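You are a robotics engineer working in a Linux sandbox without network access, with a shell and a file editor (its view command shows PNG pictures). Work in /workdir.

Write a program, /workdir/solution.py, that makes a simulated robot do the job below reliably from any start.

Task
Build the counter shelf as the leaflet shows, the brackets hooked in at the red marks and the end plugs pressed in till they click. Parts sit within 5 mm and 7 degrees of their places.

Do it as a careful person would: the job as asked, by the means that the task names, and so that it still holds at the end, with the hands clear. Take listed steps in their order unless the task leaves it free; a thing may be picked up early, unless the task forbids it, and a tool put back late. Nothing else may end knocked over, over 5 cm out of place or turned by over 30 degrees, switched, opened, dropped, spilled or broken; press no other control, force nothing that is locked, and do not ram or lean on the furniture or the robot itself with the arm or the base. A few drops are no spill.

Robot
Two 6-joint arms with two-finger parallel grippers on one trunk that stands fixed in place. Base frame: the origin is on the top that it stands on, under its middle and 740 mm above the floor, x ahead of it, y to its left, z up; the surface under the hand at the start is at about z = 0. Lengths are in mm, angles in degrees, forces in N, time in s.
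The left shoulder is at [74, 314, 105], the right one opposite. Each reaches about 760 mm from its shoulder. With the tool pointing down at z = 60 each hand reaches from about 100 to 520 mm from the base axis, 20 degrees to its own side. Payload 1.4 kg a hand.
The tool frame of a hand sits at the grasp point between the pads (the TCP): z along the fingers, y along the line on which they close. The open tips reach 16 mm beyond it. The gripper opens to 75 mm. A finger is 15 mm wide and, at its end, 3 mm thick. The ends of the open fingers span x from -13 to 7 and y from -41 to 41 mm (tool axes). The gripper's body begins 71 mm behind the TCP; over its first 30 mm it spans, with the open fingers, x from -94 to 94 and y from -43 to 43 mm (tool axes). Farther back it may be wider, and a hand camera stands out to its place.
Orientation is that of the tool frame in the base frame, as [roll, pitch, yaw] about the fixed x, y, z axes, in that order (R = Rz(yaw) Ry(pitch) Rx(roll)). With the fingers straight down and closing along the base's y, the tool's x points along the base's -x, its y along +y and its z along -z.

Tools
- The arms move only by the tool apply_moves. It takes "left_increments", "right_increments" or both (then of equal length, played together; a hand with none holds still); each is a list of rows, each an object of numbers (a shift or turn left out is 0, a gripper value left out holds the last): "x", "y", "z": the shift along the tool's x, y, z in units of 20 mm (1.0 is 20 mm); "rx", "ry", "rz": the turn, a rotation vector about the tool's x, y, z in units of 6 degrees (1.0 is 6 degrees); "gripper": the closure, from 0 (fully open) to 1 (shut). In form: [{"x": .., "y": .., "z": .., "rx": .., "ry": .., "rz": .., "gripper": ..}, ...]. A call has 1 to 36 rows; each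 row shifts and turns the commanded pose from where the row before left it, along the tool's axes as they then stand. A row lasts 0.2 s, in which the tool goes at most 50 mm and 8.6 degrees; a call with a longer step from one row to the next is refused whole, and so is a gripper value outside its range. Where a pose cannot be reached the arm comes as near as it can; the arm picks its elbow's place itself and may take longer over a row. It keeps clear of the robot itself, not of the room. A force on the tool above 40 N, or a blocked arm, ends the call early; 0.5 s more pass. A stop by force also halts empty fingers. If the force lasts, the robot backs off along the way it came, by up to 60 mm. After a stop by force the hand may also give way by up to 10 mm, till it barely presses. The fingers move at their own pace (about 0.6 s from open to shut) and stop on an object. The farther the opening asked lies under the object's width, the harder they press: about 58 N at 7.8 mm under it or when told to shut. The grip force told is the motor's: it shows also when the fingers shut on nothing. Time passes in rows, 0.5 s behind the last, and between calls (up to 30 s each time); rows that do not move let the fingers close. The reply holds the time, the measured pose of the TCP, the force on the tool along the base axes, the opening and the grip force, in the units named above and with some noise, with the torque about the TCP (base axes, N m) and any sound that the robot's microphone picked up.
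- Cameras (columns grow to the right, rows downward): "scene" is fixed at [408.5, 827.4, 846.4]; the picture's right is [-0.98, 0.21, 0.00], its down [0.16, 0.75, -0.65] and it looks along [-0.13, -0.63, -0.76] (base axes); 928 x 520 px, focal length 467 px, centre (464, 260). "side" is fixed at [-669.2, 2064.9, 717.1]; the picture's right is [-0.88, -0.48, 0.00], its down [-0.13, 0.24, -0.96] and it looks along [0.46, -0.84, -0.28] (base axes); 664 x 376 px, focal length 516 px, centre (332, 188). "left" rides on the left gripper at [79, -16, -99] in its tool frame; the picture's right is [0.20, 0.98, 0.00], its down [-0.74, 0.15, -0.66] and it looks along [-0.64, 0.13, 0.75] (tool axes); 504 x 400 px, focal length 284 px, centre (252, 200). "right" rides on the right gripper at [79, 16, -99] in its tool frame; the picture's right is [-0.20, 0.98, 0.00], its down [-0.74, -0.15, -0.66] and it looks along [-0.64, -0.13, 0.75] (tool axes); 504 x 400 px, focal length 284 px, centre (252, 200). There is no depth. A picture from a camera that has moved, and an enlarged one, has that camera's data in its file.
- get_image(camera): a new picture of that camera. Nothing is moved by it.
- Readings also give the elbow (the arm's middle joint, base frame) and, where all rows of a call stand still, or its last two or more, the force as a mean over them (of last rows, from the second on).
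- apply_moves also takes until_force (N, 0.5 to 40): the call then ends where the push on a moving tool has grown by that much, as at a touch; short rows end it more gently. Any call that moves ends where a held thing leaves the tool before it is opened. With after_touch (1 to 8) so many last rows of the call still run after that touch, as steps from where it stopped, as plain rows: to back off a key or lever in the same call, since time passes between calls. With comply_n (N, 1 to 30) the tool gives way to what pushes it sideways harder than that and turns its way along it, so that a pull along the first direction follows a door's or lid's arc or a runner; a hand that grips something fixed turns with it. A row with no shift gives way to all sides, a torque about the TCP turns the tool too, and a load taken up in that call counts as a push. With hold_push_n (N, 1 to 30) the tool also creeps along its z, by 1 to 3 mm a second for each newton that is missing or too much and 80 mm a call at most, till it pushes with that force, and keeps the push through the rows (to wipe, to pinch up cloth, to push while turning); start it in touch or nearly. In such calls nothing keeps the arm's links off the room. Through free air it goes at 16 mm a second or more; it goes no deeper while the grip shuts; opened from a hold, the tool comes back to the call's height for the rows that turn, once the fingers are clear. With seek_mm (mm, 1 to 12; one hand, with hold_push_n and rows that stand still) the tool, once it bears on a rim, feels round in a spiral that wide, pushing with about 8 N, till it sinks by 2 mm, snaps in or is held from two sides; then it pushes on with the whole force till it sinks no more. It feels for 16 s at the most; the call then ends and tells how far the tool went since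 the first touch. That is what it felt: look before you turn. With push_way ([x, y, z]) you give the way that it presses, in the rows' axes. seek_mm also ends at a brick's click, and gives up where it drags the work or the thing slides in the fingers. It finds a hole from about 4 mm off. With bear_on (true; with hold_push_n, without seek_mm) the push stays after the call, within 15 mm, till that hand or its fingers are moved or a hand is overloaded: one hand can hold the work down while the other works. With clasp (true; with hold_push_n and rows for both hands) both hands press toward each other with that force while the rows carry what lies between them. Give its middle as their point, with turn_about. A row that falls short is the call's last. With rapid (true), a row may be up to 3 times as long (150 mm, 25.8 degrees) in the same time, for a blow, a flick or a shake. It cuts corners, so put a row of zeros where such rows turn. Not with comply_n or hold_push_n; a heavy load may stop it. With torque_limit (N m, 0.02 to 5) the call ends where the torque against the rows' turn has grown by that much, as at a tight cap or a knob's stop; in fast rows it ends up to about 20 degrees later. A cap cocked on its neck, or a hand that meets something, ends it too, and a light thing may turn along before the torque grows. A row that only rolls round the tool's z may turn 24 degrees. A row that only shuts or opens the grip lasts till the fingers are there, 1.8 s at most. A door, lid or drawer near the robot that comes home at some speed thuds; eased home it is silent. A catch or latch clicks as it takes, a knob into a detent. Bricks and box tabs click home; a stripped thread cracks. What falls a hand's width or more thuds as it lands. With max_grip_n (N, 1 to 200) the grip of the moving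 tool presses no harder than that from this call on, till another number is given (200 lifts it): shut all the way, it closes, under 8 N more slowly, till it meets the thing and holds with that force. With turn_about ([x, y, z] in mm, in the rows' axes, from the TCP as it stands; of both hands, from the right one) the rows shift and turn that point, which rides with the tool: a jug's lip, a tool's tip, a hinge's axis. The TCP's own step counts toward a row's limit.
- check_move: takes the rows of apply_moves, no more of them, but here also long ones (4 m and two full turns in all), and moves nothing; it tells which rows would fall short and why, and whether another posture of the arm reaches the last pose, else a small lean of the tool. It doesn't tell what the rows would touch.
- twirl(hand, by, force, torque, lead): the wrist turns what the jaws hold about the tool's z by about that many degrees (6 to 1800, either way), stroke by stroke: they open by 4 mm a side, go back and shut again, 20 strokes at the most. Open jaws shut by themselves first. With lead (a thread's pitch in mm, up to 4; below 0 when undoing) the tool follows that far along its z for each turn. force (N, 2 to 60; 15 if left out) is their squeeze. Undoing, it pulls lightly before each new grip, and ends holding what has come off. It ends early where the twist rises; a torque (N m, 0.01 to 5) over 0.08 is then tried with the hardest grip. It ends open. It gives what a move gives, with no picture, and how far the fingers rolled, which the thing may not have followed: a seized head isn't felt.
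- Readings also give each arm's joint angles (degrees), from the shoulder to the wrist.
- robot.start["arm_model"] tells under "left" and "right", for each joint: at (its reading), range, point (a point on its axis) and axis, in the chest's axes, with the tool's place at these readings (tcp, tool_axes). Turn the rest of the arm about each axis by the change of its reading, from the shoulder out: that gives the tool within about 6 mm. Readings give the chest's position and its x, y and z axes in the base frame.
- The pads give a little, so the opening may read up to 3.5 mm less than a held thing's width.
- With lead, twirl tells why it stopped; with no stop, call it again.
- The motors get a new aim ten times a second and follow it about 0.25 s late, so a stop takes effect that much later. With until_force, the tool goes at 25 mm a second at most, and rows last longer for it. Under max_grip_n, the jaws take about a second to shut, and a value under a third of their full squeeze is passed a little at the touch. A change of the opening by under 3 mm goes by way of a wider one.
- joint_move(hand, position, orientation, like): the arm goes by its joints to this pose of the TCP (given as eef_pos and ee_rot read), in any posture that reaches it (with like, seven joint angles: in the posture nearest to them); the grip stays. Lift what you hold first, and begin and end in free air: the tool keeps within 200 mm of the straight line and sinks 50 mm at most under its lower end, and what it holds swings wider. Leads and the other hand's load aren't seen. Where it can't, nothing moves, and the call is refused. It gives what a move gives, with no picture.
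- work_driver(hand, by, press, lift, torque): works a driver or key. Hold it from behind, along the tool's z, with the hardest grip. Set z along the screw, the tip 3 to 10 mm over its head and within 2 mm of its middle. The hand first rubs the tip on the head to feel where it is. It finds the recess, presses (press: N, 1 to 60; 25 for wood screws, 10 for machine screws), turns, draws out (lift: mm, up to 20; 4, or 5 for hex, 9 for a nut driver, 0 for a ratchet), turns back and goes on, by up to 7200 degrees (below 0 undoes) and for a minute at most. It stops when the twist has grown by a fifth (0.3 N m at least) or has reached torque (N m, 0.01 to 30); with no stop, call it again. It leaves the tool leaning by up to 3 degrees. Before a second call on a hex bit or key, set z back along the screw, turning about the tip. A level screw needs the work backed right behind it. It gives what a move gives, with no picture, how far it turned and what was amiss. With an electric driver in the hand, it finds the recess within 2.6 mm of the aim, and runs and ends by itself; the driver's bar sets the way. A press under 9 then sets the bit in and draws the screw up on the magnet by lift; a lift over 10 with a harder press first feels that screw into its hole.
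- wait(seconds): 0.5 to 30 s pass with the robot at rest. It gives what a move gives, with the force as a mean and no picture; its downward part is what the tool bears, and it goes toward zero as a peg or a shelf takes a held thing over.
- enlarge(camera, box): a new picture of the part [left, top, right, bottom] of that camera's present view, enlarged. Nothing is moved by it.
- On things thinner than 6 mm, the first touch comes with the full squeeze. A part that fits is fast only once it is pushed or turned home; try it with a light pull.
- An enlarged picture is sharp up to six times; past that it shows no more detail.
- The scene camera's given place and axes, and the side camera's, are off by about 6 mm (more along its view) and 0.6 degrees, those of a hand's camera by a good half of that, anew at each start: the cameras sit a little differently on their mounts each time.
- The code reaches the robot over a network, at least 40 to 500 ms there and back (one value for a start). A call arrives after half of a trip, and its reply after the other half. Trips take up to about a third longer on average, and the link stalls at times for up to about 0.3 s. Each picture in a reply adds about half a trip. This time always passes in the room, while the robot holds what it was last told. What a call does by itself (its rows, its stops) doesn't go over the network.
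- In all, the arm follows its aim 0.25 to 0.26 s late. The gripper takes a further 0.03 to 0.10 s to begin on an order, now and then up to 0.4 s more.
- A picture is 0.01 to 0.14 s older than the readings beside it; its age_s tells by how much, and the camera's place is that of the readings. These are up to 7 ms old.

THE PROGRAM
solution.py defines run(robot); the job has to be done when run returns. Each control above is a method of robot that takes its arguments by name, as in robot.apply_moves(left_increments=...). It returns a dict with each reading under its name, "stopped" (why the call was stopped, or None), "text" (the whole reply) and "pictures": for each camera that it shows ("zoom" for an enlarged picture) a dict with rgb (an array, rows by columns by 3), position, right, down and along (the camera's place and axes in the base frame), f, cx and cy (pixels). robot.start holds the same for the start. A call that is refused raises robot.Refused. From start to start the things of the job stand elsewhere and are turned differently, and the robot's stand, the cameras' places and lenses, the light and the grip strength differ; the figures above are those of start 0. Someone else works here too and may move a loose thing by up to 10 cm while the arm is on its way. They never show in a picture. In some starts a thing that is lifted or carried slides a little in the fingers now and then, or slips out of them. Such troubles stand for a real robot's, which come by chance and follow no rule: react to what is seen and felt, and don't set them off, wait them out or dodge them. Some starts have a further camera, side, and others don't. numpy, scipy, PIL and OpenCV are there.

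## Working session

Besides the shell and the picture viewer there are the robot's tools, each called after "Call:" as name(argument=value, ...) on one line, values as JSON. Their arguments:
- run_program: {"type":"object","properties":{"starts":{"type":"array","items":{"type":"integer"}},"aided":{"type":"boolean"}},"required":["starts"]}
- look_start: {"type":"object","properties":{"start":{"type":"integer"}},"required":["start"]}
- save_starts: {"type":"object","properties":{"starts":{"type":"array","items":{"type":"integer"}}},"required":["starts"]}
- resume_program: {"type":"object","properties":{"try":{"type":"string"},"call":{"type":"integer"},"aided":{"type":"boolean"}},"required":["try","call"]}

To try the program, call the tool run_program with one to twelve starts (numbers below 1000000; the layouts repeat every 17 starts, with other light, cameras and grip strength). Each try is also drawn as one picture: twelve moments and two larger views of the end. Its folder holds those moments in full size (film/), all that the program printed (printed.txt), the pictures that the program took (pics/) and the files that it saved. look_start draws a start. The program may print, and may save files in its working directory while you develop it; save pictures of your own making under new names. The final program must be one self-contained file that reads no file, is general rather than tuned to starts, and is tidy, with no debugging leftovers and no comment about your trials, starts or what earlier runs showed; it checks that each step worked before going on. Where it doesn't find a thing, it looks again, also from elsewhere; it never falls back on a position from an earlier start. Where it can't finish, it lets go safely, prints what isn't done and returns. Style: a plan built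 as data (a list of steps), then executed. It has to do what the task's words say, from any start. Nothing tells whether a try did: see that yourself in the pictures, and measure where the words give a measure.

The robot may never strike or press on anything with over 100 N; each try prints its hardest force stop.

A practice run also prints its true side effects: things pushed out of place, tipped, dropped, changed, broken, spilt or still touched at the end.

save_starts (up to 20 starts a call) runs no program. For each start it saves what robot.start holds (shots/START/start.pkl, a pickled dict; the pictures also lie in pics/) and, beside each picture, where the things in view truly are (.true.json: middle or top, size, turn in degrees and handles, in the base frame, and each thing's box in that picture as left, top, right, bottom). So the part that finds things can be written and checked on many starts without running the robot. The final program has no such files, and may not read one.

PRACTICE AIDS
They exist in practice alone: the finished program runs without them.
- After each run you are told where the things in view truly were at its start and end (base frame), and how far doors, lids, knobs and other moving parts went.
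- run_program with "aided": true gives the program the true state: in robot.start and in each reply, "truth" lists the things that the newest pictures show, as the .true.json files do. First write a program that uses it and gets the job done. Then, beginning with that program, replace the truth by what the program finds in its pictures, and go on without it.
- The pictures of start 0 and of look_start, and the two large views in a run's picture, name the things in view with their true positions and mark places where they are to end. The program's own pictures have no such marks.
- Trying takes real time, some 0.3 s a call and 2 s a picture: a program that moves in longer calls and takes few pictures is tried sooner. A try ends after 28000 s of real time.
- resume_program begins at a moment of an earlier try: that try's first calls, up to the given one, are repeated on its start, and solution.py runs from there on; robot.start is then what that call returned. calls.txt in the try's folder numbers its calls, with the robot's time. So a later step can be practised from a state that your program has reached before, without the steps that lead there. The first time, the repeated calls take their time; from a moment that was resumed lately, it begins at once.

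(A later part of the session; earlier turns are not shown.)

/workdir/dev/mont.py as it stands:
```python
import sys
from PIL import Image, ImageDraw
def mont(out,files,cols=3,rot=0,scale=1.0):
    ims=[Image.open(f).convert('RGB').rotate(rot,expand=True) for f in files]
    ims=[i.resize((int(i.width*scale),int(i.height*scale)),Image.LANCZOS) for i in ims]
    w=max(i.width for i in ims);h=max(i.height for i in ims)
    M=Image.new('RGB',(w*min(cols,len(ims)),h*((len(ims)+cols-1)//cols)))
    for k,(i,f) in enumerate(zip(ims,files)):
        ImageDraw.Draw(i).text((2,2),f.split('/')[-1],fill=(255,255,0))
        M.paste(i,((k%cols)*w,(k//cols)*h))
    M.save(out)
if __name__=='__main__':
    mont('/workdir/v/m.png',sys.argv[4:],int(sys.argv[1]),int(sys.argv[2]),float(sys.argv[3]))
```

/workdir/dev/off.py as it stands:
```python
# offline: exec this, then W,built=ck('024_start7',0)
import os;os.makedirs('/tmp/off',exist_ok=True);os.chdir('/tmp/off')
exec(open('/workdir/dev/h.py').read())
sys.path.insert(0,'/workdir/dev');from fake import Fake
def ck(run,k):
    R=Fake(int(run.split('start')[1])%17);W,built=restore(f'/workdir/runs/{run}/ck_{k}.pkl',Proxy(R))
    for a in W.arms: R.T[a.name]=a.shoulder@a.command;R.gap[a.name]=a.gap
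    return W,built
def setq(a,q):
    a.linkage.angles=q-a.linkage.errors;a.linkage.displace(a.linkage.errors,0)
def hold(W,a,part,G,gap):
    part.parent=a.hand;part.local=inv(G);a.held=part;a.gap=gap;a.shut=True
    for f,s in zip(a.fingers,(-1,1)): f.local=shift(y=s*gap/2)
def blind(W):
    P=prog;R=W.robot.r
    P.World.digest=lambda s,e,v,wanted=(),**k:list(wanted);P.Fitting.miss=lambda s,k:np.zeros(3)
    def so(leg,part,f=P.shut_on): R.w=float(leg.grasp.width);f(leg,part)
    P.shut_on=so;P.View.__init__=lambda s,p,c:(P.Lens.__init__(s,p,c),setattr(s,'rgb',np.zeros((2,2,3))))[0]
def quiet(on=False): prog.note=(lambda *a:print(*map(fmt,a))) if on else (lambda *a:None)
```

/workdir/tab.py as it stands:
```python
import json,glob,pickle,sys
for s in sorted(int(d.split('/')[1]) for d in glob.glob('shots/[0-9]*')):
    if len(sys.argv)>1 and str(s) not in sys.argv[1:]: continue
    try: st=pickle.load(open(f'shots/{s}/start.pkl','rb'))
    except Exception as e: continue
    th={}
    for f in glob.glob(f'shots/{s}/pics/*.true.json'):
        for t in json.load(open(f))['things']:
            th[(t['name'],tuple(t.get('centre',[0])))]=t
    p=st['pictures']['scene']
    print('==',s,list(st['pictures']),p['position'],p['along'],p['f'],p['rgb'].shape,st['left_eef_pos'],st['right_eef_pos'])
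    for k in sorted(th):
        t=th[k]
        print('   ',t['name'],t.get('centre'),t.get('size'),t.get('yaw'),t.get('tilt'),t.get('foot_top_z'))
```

```bash
cd /workdir; cat src/g_world.py src/c_parts.py
```

```text
# ---------------------------------------------------------------------------
# The world: the robot, the things around it, and looking at them
# ---------------------------------------------------------------------------

def upright_axes(body):
    """The base frame's axes at a body's middle."""
    return shift(*body.middle)


def trunk(margin):
    return [rod_piece((0, 0, 80), (-130, 0, 500), 30 + margin), (np.vstack([ring(0, 0, z, 53 + margin) for z in (0, 72 + margin)]), GREY, 0)]


class World:
    def __init__(self, robot):
        self.robot, self.belief, self.things, self.clicked = robot, Belief(), [], False
        self.lost, self.errors = [], []        # the parts to seek, and all that were not where they seemed to be
        self.mishaps, self.setbacks = [], 0    # in the present step: the legs that went wrong, and all fresh starts
        self.arms = [Arm(self, "left", 1), Arm(self, "right", -1)]
        self.camera = Body("scene", None, camera_pose(robot.start["pictures"]["scene"]))
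        self.lens = Lens(robot.start["pictures"]["scene"], self.camera)
        self.belief.loosen(self.camera, (6, 6, 10, 0.6, 0.6, 0.6))
        self.first_doubt = self.belief.cov.copy()
        plates = [(box((22, 98), (y - 102, y + 102), (0, 4)), GREY, 0) for y in (-300, 300)]
        self.table = Body("table", Shape([(box((-150, 900), 1200, (-40, 0)), WOOD, 0), *plates]))
        self.plates = Body("plates", Shape(plates))
        self.set_guard(11)
        self.furnish(560, box((190, 900), 1200, (0, 105)), layers(((350, 900), (-280, 420), 0), ((485, 900), (-280, 420), 275)))

    def furnish(self, wall, *unexplored):
        """Higher up, where the wrists come, the wall is given a wider berth."""
        boxes = [box((wall, wall + 80), 1200, (0, 900)), box((wall - 18, wall), 1200, (170, 900)), *unexplored]
        self.room = Body("room", Shape([(corners, GREY, 0) for corners in boxes] + trunk(0)))

    def set_guard(self, margin):
        """The robot wants some room round its trunk."""
        self.guard = Body("guard", Shape(trunk(margin)))

    def set_wall(self):
        """The wall stands just behind the trays and the leaflet."""
        behind = {"left tray": 255, "right tray": 255, "leaflet": 125}
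        self.furnish(np.median([b.middle[0] + behind[b.name] for b in self.things if b.name in behind]))

    def beyond(self, points):
        """How far points lie outside the work area, which ends a hand's width beside the trays."""
        middle = np.mean([b.middle[1] for b in self.things if b.name in TRAYS])
        return np.maximum(abs(points[..., 1] - middle) - 570, 40 - points[..., 0])

    def add(self, kind, T, spread, parent=None):
        body = Body(kind, SHAPES[kind], T, parent)
        self.things.append(body)
        self.belief.loosen(body, spread, upright_axes(body))
        return body

    def find(self, kind):
        return [b for b in self.things if b.name == kind]

    def remove(self, body):
        self.belief.forget(body)
        self.things.remove(body)

    def holder(self, body):
        return next((arm for arm in self.arms if arm.held is body), None)

    def is_built(self, body):
        """Whether it bears another part, or is borne by one."""
        return body.parent in self.things or any(b.parent is body for b in self.things)

    def blockers(self, arm, without=()):
        """All that an arm must keep clear of."""
        things = [b for b in self.things if b is not arm.held]
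        links = solids([b for b in arm.other.links if b not in without]) - (0, 0, 0, 10)
        return np.vstack([links, solids([b for b in [self.table, self.room, self.guard, *things, *arm.other.bodies[:4]] if b not in without])])

    def call(self, name, **arguments):
        """Calls the robot and takes in its reply."""
        try:
            reply = getattr(self.robot, name)(**arguments)
        except self.robot.Refused as refusal:
            raise Barred(f"{name} was refused: {refusal}") from refusal
        self.text = reply["text"]
        for sound in re.findall("snap|click|pop", self.text.partition("heard:")[2]):
            self.clicked = sound != "pop"
        for arm in self.arms if "left_eef_pos" in reply else ():
            before = arm.motors
            arm.read(reply)
            if arm.name + "_increments" in arguments or arm.sweep(arm.motors, before) > 3:
                arm.stirred(before)
            if reply["stopped"]:
                arm.command = arm.reading
            arm.adrift |= bool(reply["stopped"]) or arm.name + " hand out of reach" in self.text
        for arm in self.arms:
            if arm.held and arm.empty():
                part, arm.held = arm.held, None
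                part.anchor = part.pose
                self.belief.attach(part, None)
                raise Lost(part)
        return reply

    def send(self, name, aims, **options):
        """A call with rows that command motor angles."""
        commands = {arm: arm.command for arm in aims}
        rows = {arm.name + "_increments": arm.rows(a) for arm, a in aims.items()}
        try:
            return self.call(name, **rows, **options)
        except Barred:
            name = None
            raise
        finally:
            for arm in aims if name != "apply_moves" else ():
                arm.command = commands[arm]

    def play(self, aims, **options):
        """Commands the motors of one arm or both, row by row."""
        if not all(np.isfinite(a).all() for a in aims.values()):
            raise Barred("out of reach")
        first = 2 + int(max(abs(a[0] - arm.commanded).max() for arm, a in aims.items()) / (7 if options.get("rapid") else 2.5))
        aims = {arm: np.vstack([np.linspace(arm.commanded, a[0], first)[1:-1], a]) for arm, a in aims.items()}
        count = max(len(a) for a in aims.values())
        shares = np.linspace(0, 1, min(count, 30) + 1)[1:]
        self.send("check_move", {arm: a[np.round(shares * (len(a) - 1)).astype(int)] for arm, a in aims.items()})
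        if "fall short" in self.text:
            raise Barred(self.text)
        for rows in np.array_split(np.arange(count), (count + 35) // 36):
            stopped = self.send("apply_moves", {arm: a[np.minimum(rows, len(a) - 1)] for arm, a in aims.items()}, **options)["stopped"]
            if stopped:
                raise Failed(stopped)

    def scenery(self, eye):
        """What can hide things from a camera; eye is an arm or the world itself."""
        robot = [b for arm in self.arms for b in arm.bodies if arm is not eye or b is not arm.wrist]
        return [*self.things, *robot, self.plates]

    def view(self, eye, spot=None, width=None):
        """A new picture, or one enlarged to show a width (mm) around a spot."""
        name = eye.camera.name
        if spot is None:
            return View(self.call("get_image", camera=name)["pictures"][name], eye.camera)
        (pixel,), (depth,) = eye.lens.project([spot])
        size = eye.lens.size * np.clip(width * eye.lens.f / depth / eye.lens.size[1], 0.2, 0.8)
        corner = np.clip(pixel - size / 2, 0, eye.lens.size - size)
        zoom = self.call("enlarge", camera=name, box=[int(v) for v in (*corner, *(corner + size))])
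        return View(zoom["pictures"]["zoom"], eye.camera)

    def digest(self, eye, view, wanted=()):
        """Fits what is known to a view, with a wider search for wanted things. Gives the things that it bears out."""
        belief, scene = self.belief, self.scenery(eye)
        shown = [b for b in self.things if b.name != "leaflet" and view.shows(view.project(apply(b.pose, b.shape.point[::5]))[0], -30).any()]
        for body in shown:
            belief.loosen(body, (0.06, 0.03))
        doubts = {b: belief.doubt(b, None if b.parent is None else b.parent) for b in shown}
        known = [b for b in shown if doubts[b] < 2.5 + min(doubts.values())]
        outlines = belief.fit(view, known, scene)
        outlines += [o for body in shown if body not in known for o in belief.fit(view, [body], scene, 0.5, 3)]
        seen = {o.body: support([o]) for o in outlines}
        for root in dict.fromkeys(b.chain()[-1] if self.is_built(b) else b for b in wanted):
            group = [b for b in shown if root in b.chain()]
            for size in (3, 8, 20) if root.name in FIXTURES or (root.shape.radius > 100 and self.holder(root)) else (3, 8):
                before = np.mean([seen.get(b, 0) for b in group]) if root in group else 1
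                if before < (0.35 if root.name in FIXTURES else 0.75):
                    start = belief.snapshot()
                    self.unsettle(root, size)
                    found = {o.body: support([o]) for o in belief.fit(view, group, scene, 0.55, 12 if root.name in FIXTURES else 3)}
                    if sum(found.values()) / len(group) > before + (0.25 if root.name in FIXTURES else 0.08):
                        note("re-found", root.name, size, before, *found.values())
                        seen.update(found)
                    else:
                        belief.restore(start)
        return list(seen)

    def unsettle(self, body, size):
        """Allows for a thing having moved by about this many mm."""
        arm = self.holder(body)
        if arm:
            self.belief.loosen(body, size * np.array([1, 0.5, 1, 1.2, 1.2, 1.2] if arm.rough else [1, 0.05, 1, 0.1, 1.2, 0.1]), arm.hand.pose)
        elif body.parent is None:
            tilt = 0.01 if body.name in FIXTURES else 0.2
            self.belief.loosen(body, size * np.array([1, 1, tilt, tilt, tilt, 40 / (20 + body.shape.radius)]), upright_axes(body))
        else:
            self.belief.loosen(body, (0.6 * size, 30 * size / (20 + body.shape.radius)))

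    def look(self, eye, wanted=(), spots=(), width=90):
        """Looks with a camera, and closer at some spots. Gives the things that it saw."""
        seen = self.digest(eye, self.view(eye), wanted) if eye is not self or not len(spots) else []
        blockers = screens([b for b in self.scenery(eye) if b not in wanted])
        for spot in spots:
            if eye.lens.shows(eye.lens.project([spot])[0])[0] and not hidden(eye.camera.pose[:3, 3], spot[None], blockers, 25)[0]:
                unsure = [b for b in wanted if self.holder(b) or not (b in seen or eye is self or self.is_built(b))]
                seen += self.digest(eye, self.view(eye, spot, width), unsure)
        return seen

    def find_fingers(self, arm):
        """Finds how the hand's camera sits, from where it sees the fingertips."""
        tips = [Body("tip", TIPS[s], shift(y=s * arm.gap / 2), arm.hand) for s in (-1, 1)]
        view = self.view(arm, apply(arm.hand.pose, (-5, 0, 0)), 100)
        return len(self.belief.fit(view, tips, tips, 0.5)) == 2

    def viewpoints(self, arm, targets, span, rise, ghosts=(), count=40):
        """Free postures in which the arm's camera looks at one of the targets; rise favours those from above."""
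        found, others = np.zeros((0, 6)), solids([*arm.other.bodies, *ghosts])
        for spare in (15, 10, 5, 0, -6):
            way = unit(RANDOM.standard_normal((6000, 3)) + (0, 0, rise * (0.5 + spare / 30)))
            eyes = targets[RANDOM.integers(len(targets), size=6000)] + way * RANDOM.uniform(span[0], span[1] + 150 - 10 * spare, (6000, 1))
            q = arm.posture(frame(eyes, -way, RANDOM.standard_normal((6000, 3))) @ turn(x=-17) @ inv(arm.camera.local))
            q = q[(arm.leeway(q) > 3) & (eyes[:, 2] > 60)][:400]
            q = q[arm.room(q, self.blockers(arm), enough=45) > 24 + spare] if len(q) else q
            q = q[arm.room(q, others, enough=65) > 42 + spare] if len(q) else q
            found = np.vstack([found, q])[:count]
            if len(found) > count / 2:
                break
        return found

    def previews(self, arm, q):
        """For each posture, the lens and what would screen its view."""
        lens, others = copy.copy(arm.lens), screens([b for b in self.scenery(arm) if b not in arm.bodies])
        for T in arm.base.pose @ tool_pose(q):
            lens.camera, hand = Body("camera", None, T @ arm.camera.local), arm.hand_at(T, arm.gap)
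            yield lens, [np.vstack(pair) for pair in zip(others, screens(hand[:1] + hand[2:]))]

    def lookouts(self, arm, points, worth):
        """Postures from which the arm's camera sees most of some points, with what that is worth, the best first."""
        q = self.viewpoints(arm, points[RANDOM.choice(len(points), 500, p=worth / worth.sum())], (230, 450), 1.8, count=70)
        q = q[arm.height(q, None) > 105] if len(q) else q
        values = np.array([lens.sight(points, hiding) @ worth for lens, hiding in self.previews(arm, q)]) / (1 + arm.sweep(q, arm.q) / 6000)
        return [(values[k], arm, q[k]) for k in np.argsort(-values)[:3]]

    def vantages(self, arm, spots, bodies, ghosts=()):
        """Postures from which the arm's camera tells where the bodies are at some spots, the best first."""
        q, costs = self.viewpoints(arm, np.vstack([spots, np.mean(spots, 0)]), (130, 330), 0.5, ghosts), []
        for lens, hiding in self.previews(arm, q):
            cost = 0.0
            for body in bodies:
                at_spot = screws(shift(*min(spots, key=lambda s: norm(s - body.middle))))
                info = at_spot.T @ Outline(lens, body, hiding, 120).evidence()[0] @ at_spot
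                spread = np.diag(np.linalg.inv(info + np.eye(6) / 4))
                cost += spread[:3].sum() + 0.5 * spread[3:].sum()
            costs.append(cost)
        return q[np.argsort(np.array(costs) * (1 + arm.sweep(q, arm.q) / 3000))][:3]

    def send_to(self, arm, postures):
        """Moves an arm to the first of some postures that it can get to. Gives whether there was one."""
        for q in postures:
            with contextlib.suppress(Failed):
                arm.go(q)
                return True
        return False
# ---------------------------------------------------------------------------
# The kit. In the finished shelf x runs along it, y to its back and z up
# ---------------------------------------------------------------------------

SOCKET_X, SOCKET_Y, PLINTH_TOP = 120.0, 55.0, 17.5
PEG_X, HOLE_Y, BOARD = 85.0, -38.0, 9.2


def plinth_shape():
    pieces, marks = [(box(170, 85, (0, PLINTH_TOP)), WOOD, 1)], []
    for x in (-SOCKET_X, SOCKET_X):
        socket = layers((18.5, 15.35, PLINTH_TOP), (18.5, 15.35, 66.1), (17.4, 14.25, 68.6))
        pieces.append((socket + (x, SOCKET_Y, 0), GREY, 0))
        marks.append((patch(14.4, 11.4, (68.6, 68.6)) + (x, SOCKET_Y, 0), (0, 0, 1), None))
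    return Shape(pieces, marks)


def upright_shape():
    """Its origin is the middle of its foot."""
    marks = [(patch(10.6, 7.6, (280, 280)), (0, 0, 1), None)]
    for s in (-1, 1):
        marks += [(patch((3.3 * s, 7.7 * s), (-10, -10), (z, z + 18)), (0, -1, 0), None) for z in range(62, 223, 32)]
        for z in (62, 190):
            marks += [(patch((8.1 * s, 13.1 * s), (-10, -10), (z, z + 50)), (0, -1, 0), RED),
                      (patch((13.1 * s, 13.1 * s), (-10, 4), (z, z + 50)), (s, 0, 0), RED)]
    return Shape([(layers((11.5, 8.5, 0), (13.1, 10, 3), (13.1, 10, 280)), GREY, 0)], marks)


def bracket_shape():
    """Its origin is the top of its heel."""
    pieces = [(prism((-6.8, 6.8), [(0, 0), (0, -48), (-12, -48), (-106, -14), (-106, 0)]), GREY, 0),
              (box(6.8, (-106, -100), (0, 6)), GREY, 0)]
    hook = [(3.7, -2), (8, -2), (9.5, -3.5), (9.5, -12.4), (8, -13.9), (5.2, -13.9), (3.7, -12.4)]
    for z, x in itertools.product((0, -32), ((4.2, 6.8), (-6.8, -4.2))):
        pieces += [(box(x, (0, 3.7), (z - 8, z - 2)), GREY, 0), (prism(x, hook) + (0, 0, z), GREY, 0)]
    return Shape(pieces)


def board_shape():
    """Its origin is the middle of its underside."""
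    pieces, marks = [(box(160, 48, (0, BOARD)), WOOD, 0.5)], []
    for s in (-1, 1):
        pieces.append((layers((4, (-28, 30), 0), (2, (-26, 28), -6)) + (106 * s, 0, 0), WOOD, 0))
        marks += [(ring(PEG_X * s, HOLE_Y, z, 4.2), (0, 0, z - 5), None) for z in (0, BOARD)]
    return Shape(pieces, marks)


def rail_shape():
    """Its origin is the middle of its underside."""
    pieces = [(box(120, 6, (0, 20)), GREEN, 1)]
    for x in (-PEG_X, PEG_X):
        pieces += [(np.vstack([ring(x, 0, 0, 3.2, 6), ring(x, 0, -4.5, 3.2, 6)]), GREEN, 0),
                   (np.vstack([ring(x, 0, -4.5, 3.2, 6), ring(x, 0, -8, 1.5, 6)]), GREEN, 0)]
    return Shape(pieces)


def plug_shape():
    """Its origin is the middle of its head's underside."""
    return Shape([(box(12.9, 9.9, (0, 14)), GREY, 1.5), (layers((9.5, 6.5, 0), (9.5, 6.5, -8), (8.3, 5.3, -10)), GREY, 0)])


def tray_shape(side):
    """Its y runs away from the robot; side is 1 for the left tray and -1 for the right one."""
    boxes = [box(110, 170, (0, 8))]
    for s in (-1, 1):
        boxes += [box((107 * s, 110 * s), 170, (8, 15)), box(107, (167 * s, 170 * s), (8, 15)),
                  box((25 + 3.6 * s, 25 + 7.4 * s), (-80, 120), (8, 18)), box((-95, -61), (95 * s, 105 * s), (8, 18)),
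                  box((78 + 5.5 * s, 78 + 9.3 * s), 60, (8, 30))]
        boxes += [box((-25 + 7.2 * s, -25 + 11 * s), (y - 53, y - 23), (8, 28)) for y in (0, 155)]
    boxes += [box((-34, -16), (y - 136, y - 124), (8, 41)) for y in (0, 155)]
    return Shape([(corners * (-side, 1, 1), GREY, 0.7) for corners in boxes])


def leaflet_shape():
    return Shape([(prism((-210, 210), [(-96.5, 0), (96.5, 0), (39, 265), (37, 265)]), GREY, 0)])


SHAPES = {"plinth": plinth_shape(), "upright": upright_shape(), "bracket": bracket_shape(), "board": board_shape(),
          "rail": rail_shape(), "plug": plug_shape(), "left tray": tray_shape(1), "right tray": tray_shape(-1),
          "leaflet": leaflet_shape()}


FLIPS = {"board": [shift(z=BOARD / 2) @ turn(x=x) @ turn(z=z) @ shift(z=-BOARD / 2) for x in (0, 180) for z in (0, 180)],
         "rail": [np.eye(4), shift(z=20) @ turn(x=180)]}
TRAYS = ("left tray", "right tray")
FIXTURES = ("plinth", *TRAYS, "leaflet")


def grid(*ranges):
    return np.array(list(itertools.product(*map(np.atleast_1d, ranges))), float)


# weight: N; grips: (axis to close along, width, points for the pads); flats: (way to close along, width, middle, height) for
# pinching it where it lies flat; turns: about z, those that leave it the same; keys: the points that must line up, to
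# within slack; way: its offsets from its place, from free air on, each with the push (N) at its end and how near to it
# the keys must come; caught: from this near to its place it would drag the shelf along if pulled out
Part = collections.namedtuple("Part", "weight grips flats turns keys slack way caught", defaults=[(), (0,), None, None, None, 0])
PARTS = {
    "plinth": Part(7, [(axis, width, grid((-SOCKET_X, SOCKET_X), SOCKET_Y, 52)) for axis, width in ((0, 37), (1, 30.7))]),
    "upright": Part(2.2, [(0, 26.2, grid(0, 0, range(80, 221, 20))), (1, 20, grid(0, 0, range(80, 221, 35)))], (), (0,),
                    grid((-13, 13), 0, (0, 30)), (1.5, 1.5, 7),
                    [((0, 0, 62), 0, 0), ((0, 0, 38), (0, 0, -0.5), 8), ((0, 0, 0), (0, 0, -4), 3.5)], 36),
    "bracket": Part(0.7, [(0, 13.6, grid(0, range(-96, -5, 10), (-6, -13))), (2, 48, grid((-7, 0, 7), (-7, -4), -24))],
                    [((0, 0.17, 0.98), 52.3 + 0.362 * y, (0, y, -26.2 - 0.181 * y), 13.6) for y in range(-90, -19, 10)], (0,),
                    grid(0, 9, (-8, -40)), (0.7, 3, 1.8),
                    [((0, -15, 9), 0, 0), ((0, 0, 9), (0, 1, 0), 4), ((0, 0, 0), (0, 0.5, -4), 3)]),
    "board": Part(1.8, [(2, BOARD, np.vstack([grid(range(-75, 76, 25), (-34, -24, 24, 34), 4.6), grid((-145, 145), (-34, -15, 10), 4.6)]))],
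                  [((0, 1, 0), 56, (x, 1, -3), 6) for x in (-106, 106)], (0,),
                  grid((-120, 120), (-48, 48), 0), (2.5, 3, 5),
                  [((0, -7, 17), 0, 0), ((0, 0, 15), (0, 1.3, 0), 7), ((0, 0, 0), (0, 1.2, -2.5), 3.8)]),
    "rail": Part(0.5, [(1, 12, grid(range(-60, 61, 20), 0, (12, 15))), (2, 20, grid(range(-50, 51, 25), (-7, 0, 7), 10))],
                 [((0, 0, 1), 20, (x, 0, 10), 12) for x in (-55, 0, 55)], (0, 180),
                 grid((-PEG_X, PEG_X), 0, -8), (1.3, 1.3, 3.5),
                 [((0, 0, 14), 0, 0), ((0, 0, 0), (0, 0, -3), 2.5)]),
    "plug": Part(0.1, [(0, 25.8, grid(0, (-3, 0, 3), (9, 12, 15))), (1, 19.8, grid((-4, 0, 4), 0, (9, 12, 15))),
                       (0, 19, grid(0, 0, -13)), (1, 13, grid(0, 0, -13))], (), (0, 180),
                 grid((-8, 8), 0, -10), (1.1, 1.1, 3),
                 [((0, 0, 15), 0, 0), ((0, 0, 2), (0, 0, -2), 4)]),
}
```

```bash
cd /workdir; cat dev/crop.py; cat dev/t31.py; python3 tab.py 4 8 14 3 0 | cut -c1-400; ls runs/032_start25/ | head -40
```

```text
# crop.py run first last x y z radius [run ...] -> rows of crops in v/m.png
import sys,pickle,cv2,numpy as np,os
a=sys.argv[1:];rows=[];N=8;S=170
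while a:
    run,lo,hi=a[0],int(a[1]),int(a[2]);p=np.array(a[3:6],float);R=float(a[6]);a=a[7:];row=[]
    for k in range(lo,hi+1):
        f=f'/workdir/runs/{run}/o/{k:03}'
        if not os.path.exists(f+'.pkl'): continue
        d=pickle.load(open(f+'.pkl','rb'));q=np.linalg.inv(d['C'])@np.r_[p,1];im=cv2.imread(f+os.environ.get('O','r')+'.jpg')
        if q[2]<10: continue
        px=d['c']+d['f']*q[:2]/q[2];r=R*d['f']/q[2]
        if 0<px[0]<im.shape[1] and 0<px[1]<im.shape[0]:
            s=S/2/r;c=cv2.warpAffine(im,np.float32([[s,0,S/2-px[0]*s],[0,s,S/2-px[1]*s]]),(S,S),flags=cv2.INTER_AREA);cv2.putText(c,f"{k} {d['f']/q[2]:.1f}",(2,12),0,.45,(0,255,255));row.append(c)
    row=[row[int(i)] for i in np.linspace(0,len(row)-1,min(N,len(row)))] if row else []
    rows.append(np.hstack(row+[np.zeros((S,S,3),np.uint8)]*(N-len(row))))
cv2.imwrite('/workdir/v/m.png',np.vstack(rows))
# offline: first survey after each drop; usage t31.py run starts... 
exec(open('/workdir/dev/off.py').read())
import re
def _ss(s,d):
    View.__init__(s,dict(rgb=d['rgb'],f=d['f'],cx=0,cy=0),d['camera']);s.__dict__.update(d)
View.__setstate__=_ss;Body.anchor=None
def cases(run):
    L=open(f'/workdir/runs/{run}/log.txt').read().split('\n');out=[]
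    for i,l in enumerate(L):
        if 'DROP from' in l:
            j=next((k for k in range(i,len(L)) if 'SURVEY' in L[k]),None);t=next((x for x in L[i:] if 'TRUTH' in x),None)
            if j and t: out+=[(re.search(r'CHECKPOINT (\S+)',x)[1],eval(re.search(r'TRUTH (\[.*?\]\)?\])( belief|$)',t.replace(')]',')]]'))[1][:-1])) for x in L[i:j] if 'CHECKPOINT s' in x]
    return out
def load(run,k):
    (S,)=restore(f'/workdir/runs/{run}/ck_{k}.pkl',None);W=S.world
    if not hasattr(W,'lost'):
        W.lost=S.lost=list(S.lost);W.errors=[]
        for b in S.lost: b.anchor=b.pose
    return S,W
if __name__=='__main__':
  for s in sys.argv[2:]:
    run=f'{sys.argv[1]}_start{s.split(":")[0]}'
    for k,truth in cases(run):
        if ':' in s and not any(k.startswith(x) for x in s.split(':')[1:]): continue
        S,W=load(run,k);kind=S.lost[-1].name;a=S.lost[-1].middle;T=[]
        prog.note=lambda *w:T.append(w) if w[0]=='try' else None
        tr=min(truth,key=lambda t:norm(np.array(t[0])[:2]-a[:2])+1e3*any(norm(b.middle-t[0])<22 for b in W.find(kind)))
        t=time.process_time();n=len(W.find(kind));S.hunches=[];S.find(kind);T.sort(key=lambda w:-w[5])
        d=lambda w:f'{norm(w[2]-tr[0]):.0f}mm/t{np.degrees(np.arccos(w[3][2])):.0f}/{w[5]:.2f}/{w[6]}'
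        print(s[:2],k,kind,'r',S.round,'true',tr[2],'|',*[d(w) for w in T[:3]],'| near',*[d(w) for w in T if norm(w[2]-tr[0])<22][:1],'FOUND' if len(W.find(kind))>n else '',f'{time.process_time()-t:.0f}s',flush=True)
== 0 ['scene', 'right', 'left', 'side'] [408.5 827.4 846.4] [-0.1328 -0.6321 -0.7634] 466.8 (520, 928, 3) [222.2, 504.3, 119.5] [399.2, -292.8, 126.6]
    end plug [81.0, -97.0, 12.0] [26.0, 20.0, 24.0] 3.0 0 [0.0, 24.0]
    end plug [115.0, 515.0, 12.0] [26.0, 20.0, 24.0] -132.0 0 [0.0, 24.0]
    front rail [344.0, 556.0, 14.0] [240.0, 12.0, 28.0] -177.0 90 [8.0, 20.0]
    front rail [399.0, -197.0, 24.0] [240.0, 12.0, 28.0] 1.0 0 [10.0, 38.0]
    hook bracket [310.0, -148.0, 35.0] [14.0, 115.0, 54.0] -89.0 0 [8.0, 62.0]
    hook bracket [313.0, 483.0, 35.0] [14.0, 115.0, 54.0] -90.0 0 [8.0, 62.0]
    hook bracket [465.0, -147.0, 35.0] [14.0, 115.0, 54.0] -89.0 0 [8.0, 62.0]
    hook bracket [468.0, 483.0, 35.0] [14.0, 115.0, 54.0] -90.0 0 [8.0, 62.0]
    shelf board [376.0, -254.0, 56.0] [320.0, 96.0, 16.0] 1.0 90 [8.0, 104.0]
    shelf board [381.0, 589.0, 56.0] [320.0, 96.0, 16.0] -180.0 90 [8.0, 104.0]
    shelf parts tray [379.0, -173.0, 21.0] [220.0, 340.0, 41.0] -89.0 0 [0.0, 41.0]
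    shelf parts tray [381.0, 508.0, 21.0] [220.0, 340.0, 41.0] -90.0 0 [0.0, 41.0]
    shelf plinth [273.0, 176.0, 35.0] [340.0, 170.0, 69.0] -91.0 0 [0.0, 69.0]
    slotted upright [378.0, -95.0, 28.0] [26.0, 20.0, 280.0] -89.0 90 [18.0, 38.0]
    slotted upright [381.0, 430.0, 28.0] [26.0, 20.0, 280.0] -90.0 90 [18.0, 38.0]
    teal t-shirt [161.0, -569.0, 44.0] None None None None
== 3 ['scene', 'right', 'left', 'side'] [-227.7 -608.2  768.8] [ 0.5467  0.4793 -0.6866] 686.5 (520, 928, 3) [399.6, 291.4, 114.8] [400.6, -292.8, 122.2]
    counter shelf leaflet [511.0, 20.0, 133.0] [420.0, 193.0, 265.0] -90.0 0 [0.0, 265.0]
    end plug [246.0, 387.0, 20.0] [26.0, 20.0, 24.0] -90.0 0 [8.0, 32.0]
    end plug [276.0, -335.0, 20.0] [26.0, 20.0, 24.0] -22.0 0 [8.0, 32.0]
    front rail [354.0, -467.0, 6.0] [240.0, 12.0, 28.0] 171.0 90 [0.0, 12.0]
    front rail [401.0, 383.0, 24.0] [240.0, 12.0, 28.0] 0.0 0 [10.0, 38.0]
    hook bracket [313.0, 333.0, 35.0] [14.0, 115.0, 54.0] -90.0 0 [8.0, 62.0]
    hook bracket [316.0, -296.0, 35.0] [14.0, 115.0, 54.0] -92.0 0 [8.0, 62.0]
    hook bracket [449.0, -288.0, 32.0] [14.0, 115.0, 54.0] 82.0 5 [-1.0, 64.0]
    hook bracket [468.0, 333.0, 35.0] [14.0, 115.0, 54.0] -90.0 0 [8.0, 62.0]
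    shelf board [380.0, -405.0, 56.0] [320.0, 96.0, 16.0] -2.0 90 [8.0, 104.0]
    shelf board [381.0, 440.0, 56.0] [320.0, 96.0, 16.0] -180.0 90 [8.0, 104.0]
    shelf parts tray [381.0, 358.0, 21.0] [220.0, 340.0, 41.0] -90.0 0 [0.0, 41.0]
    shelf parts tray [383.0, -323.0, 21.0] [220.0, 340.0, 41.0] -92.0 0 [0.0, 41.0]
    shelf plinth [303.0, 22.0, 35.0] [340.0, 170.0, 69.0] -93.0 0 [0.0, 69.0]
    slotted upright [381.0, 280.0, 28.0] [26.0, 20.0, 280.0] -90.0 90 [18.0, 38.0]
    slotted upright [386.0, -245.0, 28.0] [26.0, 20.0, 280.0] -92.0 90 [18.0, 38.0]
== 4 ['scene', 'right', 'left', 'side'] [441.4 917.7 809.5] [-0.111  -0.6869 -0.7183] 469.6 (520, 928, 3) [238.9, 491.4, 109.5] [400.1, -292.7, 122.2]
    end plug [140.0, -259.0, 12.0] [26.0, 20.0, 24.0] -69.0 0 [0.0, 24.0]
    end plug [286.0, 638.0, 12.0] [26.0, 20.0, 24.0] -104.0 0 [0.0, 24.0]
    front rail [401.0, 533.0, 24.0] [240.0, 12.0, 28.0] 0.0 0 [10.0, 38.0]
    front rail [404.0, -211.0, 24.0] [240.0, 12.0, 28.0] -1.0 0 [10.0, 38.0]
    hook bracket [313.0, 483.0, 35.0] [14.0, 115.0, 54.0] -90.0 0 [8.0, 62.0]
    hook bracket [317.0, -160.0, 35.0] [14.0, 115.0, 54.0] -91.0 0 [8.0, 62.0]
    hook bracket [468.0, 483.0, 35.0] [14.0, 115.0, 54.0] -90.0 0 [8.0, 62.0]
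    hook bracket [472.0, -161.0, 35.0] [14.0, 115.0, 54.0] -91.0 0 [8.0, 62.0]
    shelf board [381.0, 590.0, 56.0] [320.0, 96.0, 16.0] -180.0 90 [8.0, 104.0]
    shelf board [384.0, -267.0, 56.0] [320.0, 96.0, 16.0] -1.0 90 [8.0, 104.0]
    shelf parts tray [381.0, 508.0, 21.0] [220.0, 340.0, 41.0] -90.0 0 [0.0, 41.0]
    shelf parts tray [385.0, -186.0, 21.0] [220.0, 340.0, 41.0] -91.0 0 [0.0, 41.0]
    shelf plinth [274.0, 193.0, 35.0] [340.0, 170.0, 69.0] -103.0 0 [0.0, 69.0]
    slotted upright [381.0, 430.0, 28.0] [26.0, 20.0, 280.0] -90.0 90 [18.0, 38.0]
    slotted upright [385.0, -108.0, 28.0] [26.0, 20.0, 280.0] -91.0 90 [18.0, 38.0]
    teal t-shirt [161.0, -569.0, 44.0] None None None None
== 8 ['scene', 'right', 'left', 'side'] [-160.4 -814.6 1058.8] [ 0.3861  0.5942 -0.7056] 714.3 (520, 928, 3) [291.9, 432.4, 114.6] [399.9, -293.8, 122.2]
    counter shelf leaflet [511.0, 70.0, 133.0] [420.0, 193.0, 265.0] -90.0 0 [0.0, 265.0]
    end plug [203.0, 539.0, 12.0] [26.0, 20.0, 24.0] -135.0 0 [0.0, 24.0]
    end plug [264.0, -387.0, 14.0] [26.0, 20.0, 24.0] 66.0 23 [-2.0, 30.0]
    front rail [387.0, -308.0, 24.0] [240.0, 12.0, 28.0] -9.0 0 [10.0, 38.0]
    front rail [441.0, 586.0, 6.0] [240.0, 12.0, 28.0] 18.0 90 [0.0, 12.0]
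    hook bracket [309.0, -244.0, 35.0] [14.0, 115.0, 54.0] -99.0 0 [8.0, 62.0]
    hook bracket [346.0, 461.0, 21.0] [14.0, 115.0, 54.0] 89.0 20 [-24.0, 66.0]
    hook bracket [462.0, -269.0, 35.0] [14.0, 115.0, 54.0] -99.0 0 [8.0, 62.0]
    hook bracket [468.0, 383.0, 35.0] [14.0, 115.0, 54.0] -90.0 0 [8.0, 62.0]
    shelf board [358.0, -360.0, 56.0] [320.0, 96.0, 16.0] -9.0 90 [8.0, 104.0]
    shelf board [381.0, 490.0, 56.0] [320.0, 96.0, 16.0] -180.0 90 [8.0, 104.0]
    shelf parts tray [372.0, -280.0, 21.0] [220.0, 340.0, 41.0] -99.0 0 [0.0, 41.0]
    shelf parts tray [381.0, 408.0, 21.0] [220.0, 340.0, 41.0] -90.0 0 [0.0, 41.0]
    shelf plinth [280.0, 79.0, 35.0] [340.0, 170.0, 69.0] -85.0 0 [0.0, 69.0]
    slotted upright [381.0, 330.0, 28.0] [26.0, 20.0, 280.0] -90.0 90 [18.0, 38.0]
    slotted upright [385.0, -203.0, 28.0] [26.0, 20.0, 280.0] -99.0 90 [18.0, 38.0]
== 14 ['scene', 'right', 'left', 'side'] [-25.8 487.9 986.9] [ 0.3111 -0.376  -0.8728] 543.6 (520, 928, 3) [398.6, 291.5, 116.2] [399.6, -292.1, 122.2]
    counter shelf leaflet [511.0, 20.0, 133.0] [420.0, 193.0, 265.0] -90.0 0 [0.0, 265.0]
    end plug [170.0, 444.0, 12.0] [26.0, 20.0, 24.0] -86.0 0 [0.0, 24.0]
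    front rail [401.0, -343.0, 24.0] [240.0, 12.0, 28.0] 0.0 0 [10.0, 38.0]
    front rail [403.0, 396.0, 24.0] [240.0, 12.0, 28.0] 0.0 0 [10.0, 38.0]
    hook bracket [313.0, -293.0, 35.0] [14.0, 115.0, 54.0] -90.0 0 [8.0, 62.0]
    hook bracket [315.0, 346.0, 35.0] [14.0, 115.0, 54.0] -90.0 0 [8.0, 62.0]
    hook bracket [468.0, -279.0, 36.0] [14.0, 115.0, 54.0] 84.0 1 [8.0, 64.0]
    hook bracket [470.0, 346.0, 35.0] [14.0, 115.0, 54.0] -90.0 0 [8.0, 62.0]
    shelf board [381.0, -400.0, 56.0] [320.0, 96.0, 16.0] 0.0 90 [8.0, 104.0]
    shelf board [382.0, 453.0, 56.0] [320.0, 96.0, 16.0] -180.0 90 [8.0, 104.0]
    shelf parts tray [381.0, -318.0, 21.0] [220.0, 340.0, 41.0] -90.0 0 [0.0, 41.0]
    shelf parts tray [383.0, 371.0, 21.0] [220.0, 340.0, 41.0] -90.0 0 [0.0, 41.0]
    shelf plinth [220.0, 30.0, 35.0] [340.0, 170.0, 69.0] -74.0 0 [0.0, 69.0]
    slotted upright [381.0, -240.0, 28.0] [26.0, 20.0, 280.0] -90.0 90 [18.0, 38.0]
    slotted upright [383.0, 293.0, 28.0] [26.0, 20.0, 280.0] -90.0 90 [18.0, 38.0]
calls.txt
ck_s0_26.pkl
ck_s0_59.pkl
ck_s0_88.pkl
ck_s1_124.pkl
ck_s1_140.pkl
ck_s1_163.pkl
ck_s1_204.pkl
ck_s2_269.pkl
ck_s2_281.pkl
ck_s2_304.pkl
ck_s2_326.pkl
ck_s2_378.pkl
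ck_s2_382.pkl
ck_s2_408.pkl
ck_s2_432.pkl
ck_s3_466.pkl
ck_s3_474.pkl
ck_s3_504.pkl
ck_s4_542.pkl
ck_t252.pkl
ck_t436.pkl
ck_t525.pkl
ck_t92.pkl
film
film.png
log.txt
o
pics
printed.txt
rec.pkl
solution.py
text.txt
truth.txt
```

```bash
cd /workdir; for n in 25 21 31; do echo == $n; grep "try plug" runs/032_start$n/log.txt | awk '$1<240' | sort -k1,1n -k12,12nr | awk '{c[$2]++; if(c[$2]<=5)print}' | cut -c1-120 | head -36; done
```

```text
== 25
   36 c26 try plug [383.2 676.3 12.6] [0.9 -0.0 0.4] 162.75 0.64 1
   36 c26 try plug [401.6 676.0 12.6] [-0.9 0.0 0.4] -12.81 0.62 1
   36 c26 try plug [354.8 679.3 12.3] [-0.9 0.0 0.4] 155.36 0.55 1
   36 c26 try plug [404.3 676.1 9.8] [0.0 0.9 0.4] 80.18 0.54 1
   36 c26 try plug [378.2 674.1 12.8] [-0.9 0.0 0.4] -18.69 0.53 1
   78 c38 try plug [285.0 -382.9 12.6] [0.9 -0.0 0.4] 165.68 0.54 1
   78 c38 try plug [284.2 -386.0 12.0] [-0.0 -0.0 1.0] -25.70 0.52 1
   78 c38 try plug [284.1 -385.8 12.0] [0.0 0.0 1.0] 155.52 0.51 1
   78 c38 try plug [285.1 -383.1 12.6] [-0.9 0.0 0.4] -15.64 0.51 1
   78 c38 try plug [374.0 -385.4 20.3] [0.9 -0.0 0.3] -5.88 0.51 1
  116 c49 try plug [106.7 349.6 12.3] [-0.0 -0.2 1.0] 72.03 0.74 1
  116 c49 try plug [107.1 350.1 11.9] [-0.0 -0.0 1.0] 72.96 0.69 1
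  116 c49 try plug [110.4 395.3 12.1] [-0.0 0.0 -1.0] -102.17 0.65 1
  116 c49 try plug [106.1 349.5 12.0] [-0.0 0.0 1.0] 64.83 0.64 1
  116 c49 try plug [110.0 389.9 12.1] [0.0 -0.0 1.0] -104.65 0.61 1
  162 c59 try plug [410.7 -388.7 23.0] [0.0 0.1 1.0] 169.52 0.33 1
  162 c59 try plug [412.3 -388.3 20.1] [0.1 -0.1 1.0] -10.78 0.31 1
  162 c59 try plug [519.3 -400.6 24.7] [0.0 -0.0 1.0] 82.69 0.30 0
  162 c59 try plug [201.8 711.1 15.0] [1.0 -0.0 -0.2] -107.15 0.26 0
  162 c59 try plug [495.6 -394.8 20.2] [0.1 0.3 1.0] 79.32 0.22 0
  172 c63 try plug [216.7 -348.1 18.1] [-0.0 -0.9 0.4] 78.29 0.44 1
  172 c63 try plug [217.0 -344.5 21.1] [-0.9 -0.0 0.4] -14.09 0.44 1
  172 c63 try plug [216.0 -349.3 21.0] [0.9 0.0 0.4] -12.10 0.43 1
  172 c63 try plug [218.7 -352.7 20.7] [0.0 0.0 1.0] 77.87 0.42 1
  172 c63 try plug [216.6 -351.8 18.8] [-0.0 -0.0 1.0] -101.55 0.40 1
  184 c67 try plug [44.4 15.2 12.0] [0.0 0.0 1.0] 89.74 0.73 1
  184 c67 try plug [44.3 15.4 12.0] [0.0 0.0 1.0] 91.01 0.71 1
  184 c67 try plug [46.7 21.4 13.0] [1.0 -0.0 0.0] 179.25 0.55 1
  184 c67 try plug [388.3 -387.3 17.8] [-0.0 -0.9 0.4] 89.00 0.45 1
  184 c67 try plug [388.8 -387.5 17.7] [-0.0 0.9 0.4] -101.63 0.45 1
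  208 c77 try plug [391.5 3.1 12.1] [0.0 0.0 1.0] 4.19 0.56 1
  208 c77 try plug [213.7 -349.0 21.8] [0.3 -0.0 1.0] 172.95 0.52 1
  208 c77 try plug [524.4 -401.1 23.1] [-0.6 0.0 0.8] -108.97 0.52 1
  208 c77 try plug [387.7 -2.9 12.9] [0.0 -0.2 1.0] -80.18 0.50 1
  208 c77 try plug [216.2 -344.8 21.6] [-0.9 0.0 0.4] -13.79 0.48 1
  238 c88 try plug [358.6 677.5 12.7] [-0.9 0.0 0.4] -9.37 0.64 1
== 21
   41 c26 try plug [282.3 619.8 12.0] [-0.0 -0.0 1.0] 167.28 0.65 1
   41 c26 try plug [283.2 620.0 12.0] [-0.0 -0.0 1.0] 166.43 0.65 1
   41 c26 try plug [282.7 620.6 13.8] [0.1 0.3 1.0] -12.74 0.63 1
   41 c26 try plug [279.7 620.3 9.9] [0.0 0.9 0.4] -17.23 0.57 1
   41 c26 try plug [280.0 621.3 9.9] [-0.0 -0.9 0.4] 172.91 0.53 1
   84 c37 try plug [277.8 624.1 12.0] [-0.0 0.0 1.0] 165.91 0.65 1
   84 c37 try plug [280.8 623.0 9.9] [0.0 0.9 0.4] -12.47 0.60 1
   84 c37 try plug [279.7 624.9 9.9] [0.0 -0.9 0.4] -20.89 0.55 1
   84 c37 try plug [279.8 623.1 9.9] [0.0 1.0 0.0] 35.86 0.52 1
   84 c37 try plug [281.2 621.5 12.0] [-0.0 -0.0 -1.0] 168.74 0.51 1
  130 c47 try plug [213.4 394.6 22.5] [0.0 0.0 -1.0] -90.80 0.32 0
  130 c47 try plug [286.8 621.8 10.8] [0.2 -0.2 1.0] -17.02 0.32 1
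  130 c47 try plug [249.6 394.1 21.5] [0.2 0.1 -1.0] -84.70 0.29 0
  130 c47 try plug [367.6 393.8 20.4] [0.1 0.0 -1.0] -89.50 0.23 0
  130 c47 try plug [413.8 302.6 39.5] [0.0 -0.1 1.0] 73.45 0.22 0
  156 c51 try plug [277.4 625.0 12.0] [-0.0 0.0 1.0] 165.41 0.59 1
  156 c51 try plug [277.2 625.5 12.1] [0.0 -0.0 1.0] -15.85 0.56 1
  156 c51 try plug [279.7 622.7 9.9] [-0.0 -1.0 0.0] -152.60 0.44 1
  156 c51 try plug [279.4 621.8 9.9] [-0.0 1.0 0.0] -47.09 0.42 1
  156 c51 try plug [280.5 624.1 9.9] [0.0 0.9 0.4] -10.04 0.40 1
  173 c55 try plug [137.5 -257.4 11.7] [0.0 0.0 1.0] -158.54 0.71 4
  173 c55 try plug [137.1 -257.5 11.8] [-0.0 0.0 1.0] -158.13 0.68 4
  173 c55 try plug [423.1 317.8 12.4] [0.9 0.0 0.4] -95.56 0.44 1
  173 c55 try plug [419.9 320.6 38.8] [0.3 0.1 0.9] 176.12 0.43 2
  173 c55 try plug [411.7 343.9 30.7] [0.2 -0.3 0.9] 178.42 0.37 1
  198 c59 try plug [283.8 622.2 12.0] [0.0 0.0 1.0] -12.08 0.43 1
  198 c59 try plug [284.8 622.4 11.9] [0.0 0.0 1.0] -13.71 0.43 1
  198 c59 try plug [280.3 625.0 9.9] [0.0 -1.0 0.0] 110.82 0.41 1
  198 c59 try plug [413.6 320.4 12.6] [0.9 0.0 0.4] -94.23 0.41 1
  198 c59 try plug [279.3 625.2 9.9] [0.0 -0.9 0.4] -20.92 0.39 1
  219 c63 try plug [290.1 623.5 10.1] [0.1 -0.2 1.0] -14.22 0.42 3
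  219 c63 try plug [290.9 621.9 12.6] [-0.0 -0.0 1.0] 164.40 0.41 2
  219 c63 try plug [415.1 305.8 38.5] [-0.0 0.1 1.0] 161.37 0.35 0
  219 c63 try plug [290.4 622.6 11.9] [-0.0 -0.0 1.0] 159.77 0.34 2
  219 c63 try plug [421.8 307.7 57.1] [0.0 0.0 -1.0] 161.19 0.34 0
  233 c67 try plug [419.2 306.0 52.8] [0.2 -0.8 -0.5] -177.13 0.53 1
== 31
   56 c29 try plug [166.4 444.3 12.2] [0.0 -0.0 1.0] -177.49 0.87 1
   56 c29 try plug [281.0 -452.0 11.9] [-0.0 -0.0 1.0] -68.34 0.84 1
   56 c29 try plug [75.6 -347.1 12.0] [0.0 -0.0 1.0] 177.31 0.74 1
   56 c29 try plug [281.1 -451.7 13.5] [0.2 0.1 1.0] 112.28 0.73 1
   56 c29 try plug [282.1 -448.5 12.0] [0.0 -0.0 1.0] -157.51 0.60 1
   97 c40 try plug [166.4 442.7 12.2] [-0.0 0.0 1.0] 3.28 0.90 3
   97 c40 try plug [281.4 -452.0 11.9] [-0.0 0.0 1.0] 111.24 0.84 2
   97 c40 try plug [380.8 624.7 9.6] [0.0 0.9 0.4] 82.89 0.72 1
   97 c40 try plug [376.0 624.6 12.6] [0.9 0.0 0.4] 176.61 0.66 1
   97 c40 try plug [377.1 624.6 12.6] [-0.9 -0.0 0.4] 4.41 0.60 1
  161 c74 try plug [417.1 -379.8 21.4] [0.0 0.1 1.0] 91.42 0.66 2
  161 c74 try plug [418.4 -379.9 23.5] [-0.4 -0.0 0.9] -86.38 0.47 1
  161 c74 try plug [418.0 -382.3 20.5] [0.0 -1.0 -0.0] -108.68 0.46 2
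  161 c74 try plug [418.3 -382.3 20.1] [-0.0 1.0 0.0] 84.91 0.42 0
  161 c74 try plug [417.0 -383.8 22.3] [-0.0 -0.0 1.0] -87.51 0.39 1
  177 c81 try plug [417.4 -379.8 21.6] [0.1 -0.1 1.0] -88.41 0.55 2
  177 c81 try plug [418.2 -379.9 19.9] [0.0 0.1 1.0] 91.77 0.53 2
  177 c81 try plug [418.1 -384.2 20.4] [-0.0 -0.0 1.0] 91.00 0.47 1
  177 c81 try plug [417.0 -360.2 23.4] [0.1 -0.1 1.0] 93.48 0.43 1
  177 c81 try plug [417.2 -382.2 21.1] [0.0 -1.0 0.0] -73.61 0.41 1
  193 c85 try plug [418.3 -379.8 19.3] [0.0 0.1 1.0] 92.16 0.56 2
  193 c85 try plug [418.1 -384.1 20.5] [0.0 -0.0 1.0] -89.97 0.47 1
  193 c85 try plug [418.5 -360.4 21.8] [0.0 0.0 1.0] -89.12 0.42 2
  193 c85 try plug [413.0 -380.2 36.3] [0.3 0.1 1.0] 92.79 0.40 1
  193 c85 try plug [418.6 -379.8 24.5] [-1.0 -0.0 -0.0] -85.79 0.40 1
  208 c89 try plug [418.2 -379.8 19.6] [-0.0 0.1 1.0] 92.36 0.52 2
  208 c89 try plug [416.6 -381.4 19.0] [-0.0 -0.9 0.4] 0.51 0.46 1
  208 c89 try plug [416.9 -381.5 19.2] [0.0 0.9 0.4] -179.49 0.46 2
  208 c89 try plug [340.7 -279.7 23.7] [0.9 0.0 0.4] -7.58 0.45 2
  208 c89 try plug [418.5 -384.0 20.6] [0.0 -0.0 1.0] 92.94 0.45 1
  233 c96 try plug [418.2 -384.0 20.7] [0.0 0.0 1.0] 92.14 0.55 2
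  233 c96 try plug [418.3 -379.8 19.6] [-0.0 -0.1 1.0] -86.90 0.51 2
  233 c96 try plug [416.5 -381.3 19.8] [-0.0 -0.9 0.4] -1.41 0.41 2
  233 c96 try plug [417.2 -360.3 22.8] [-0.1 0.0 1.0] -87.74 0.41 1
  233 c96 try plug [416.6 -381.2 19.2] [0.0 0.9 0.4] -179.63 0.40 1
```

```bash
cd /workdir; head -40 runs/032_start25/log.txt | grep -v "try \|mv " | cut -c1-170; python3 dev/mont.py 3 0 0.6 runs/032_start25/o/00[1-9].jpg
```

```text
   19 c15   pic1 scene 0.0s 
   19 c15 tray left tray [368.7 416.5 20.5] -89.62 0.14 [0.6 1.0 0.7 1.0 0.8 1.0]
   19 c15 tray right tray [377.4 -98.7 20.5] -54.07 0.00 [0.0 0.0 0.0 0.0 0.0 0.0]
   19 c15 tray right tray [260.3 -638.8 20.5] -74.27 0.00 [0.0 0.0 0.0 0.0 0.0 0.0]
   28 c18   pic2 left 0.0s 
   28 c18 tray right tray [371.6 -281.9 20.5] -101.12 0.07 [0.6 1.0 0.7 1.0 0.9 1.0]
   28 c18 leaflet [503.2 51.8 132.4] -89.83 0.61 2
   28 c19   pic3 scene 0.3s 
   33 c22   pic4 left 0.2s upr0.6 boa0.5
   33 c23   pic5 scene 0.1s lef0.6 upr0.6 boa0.8
   36 c26   pic6 left 0.1s rig0.8 upr0.8
   36 c26 leaflet [506.2 39.2 132.5] -89.59 0.68 2
   36 c26 CHECKPOINT s0_26 cpu 6.04
   36 c26 pegs [0.5 -0.5]
   36 c26 pegs [0.5 -0.5]
   36 c26 pegs [-0.5 0.5]
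   36 c26 pegs [0.5 -0.5]
   36 c26 pegs [0.5 -0.5]
```

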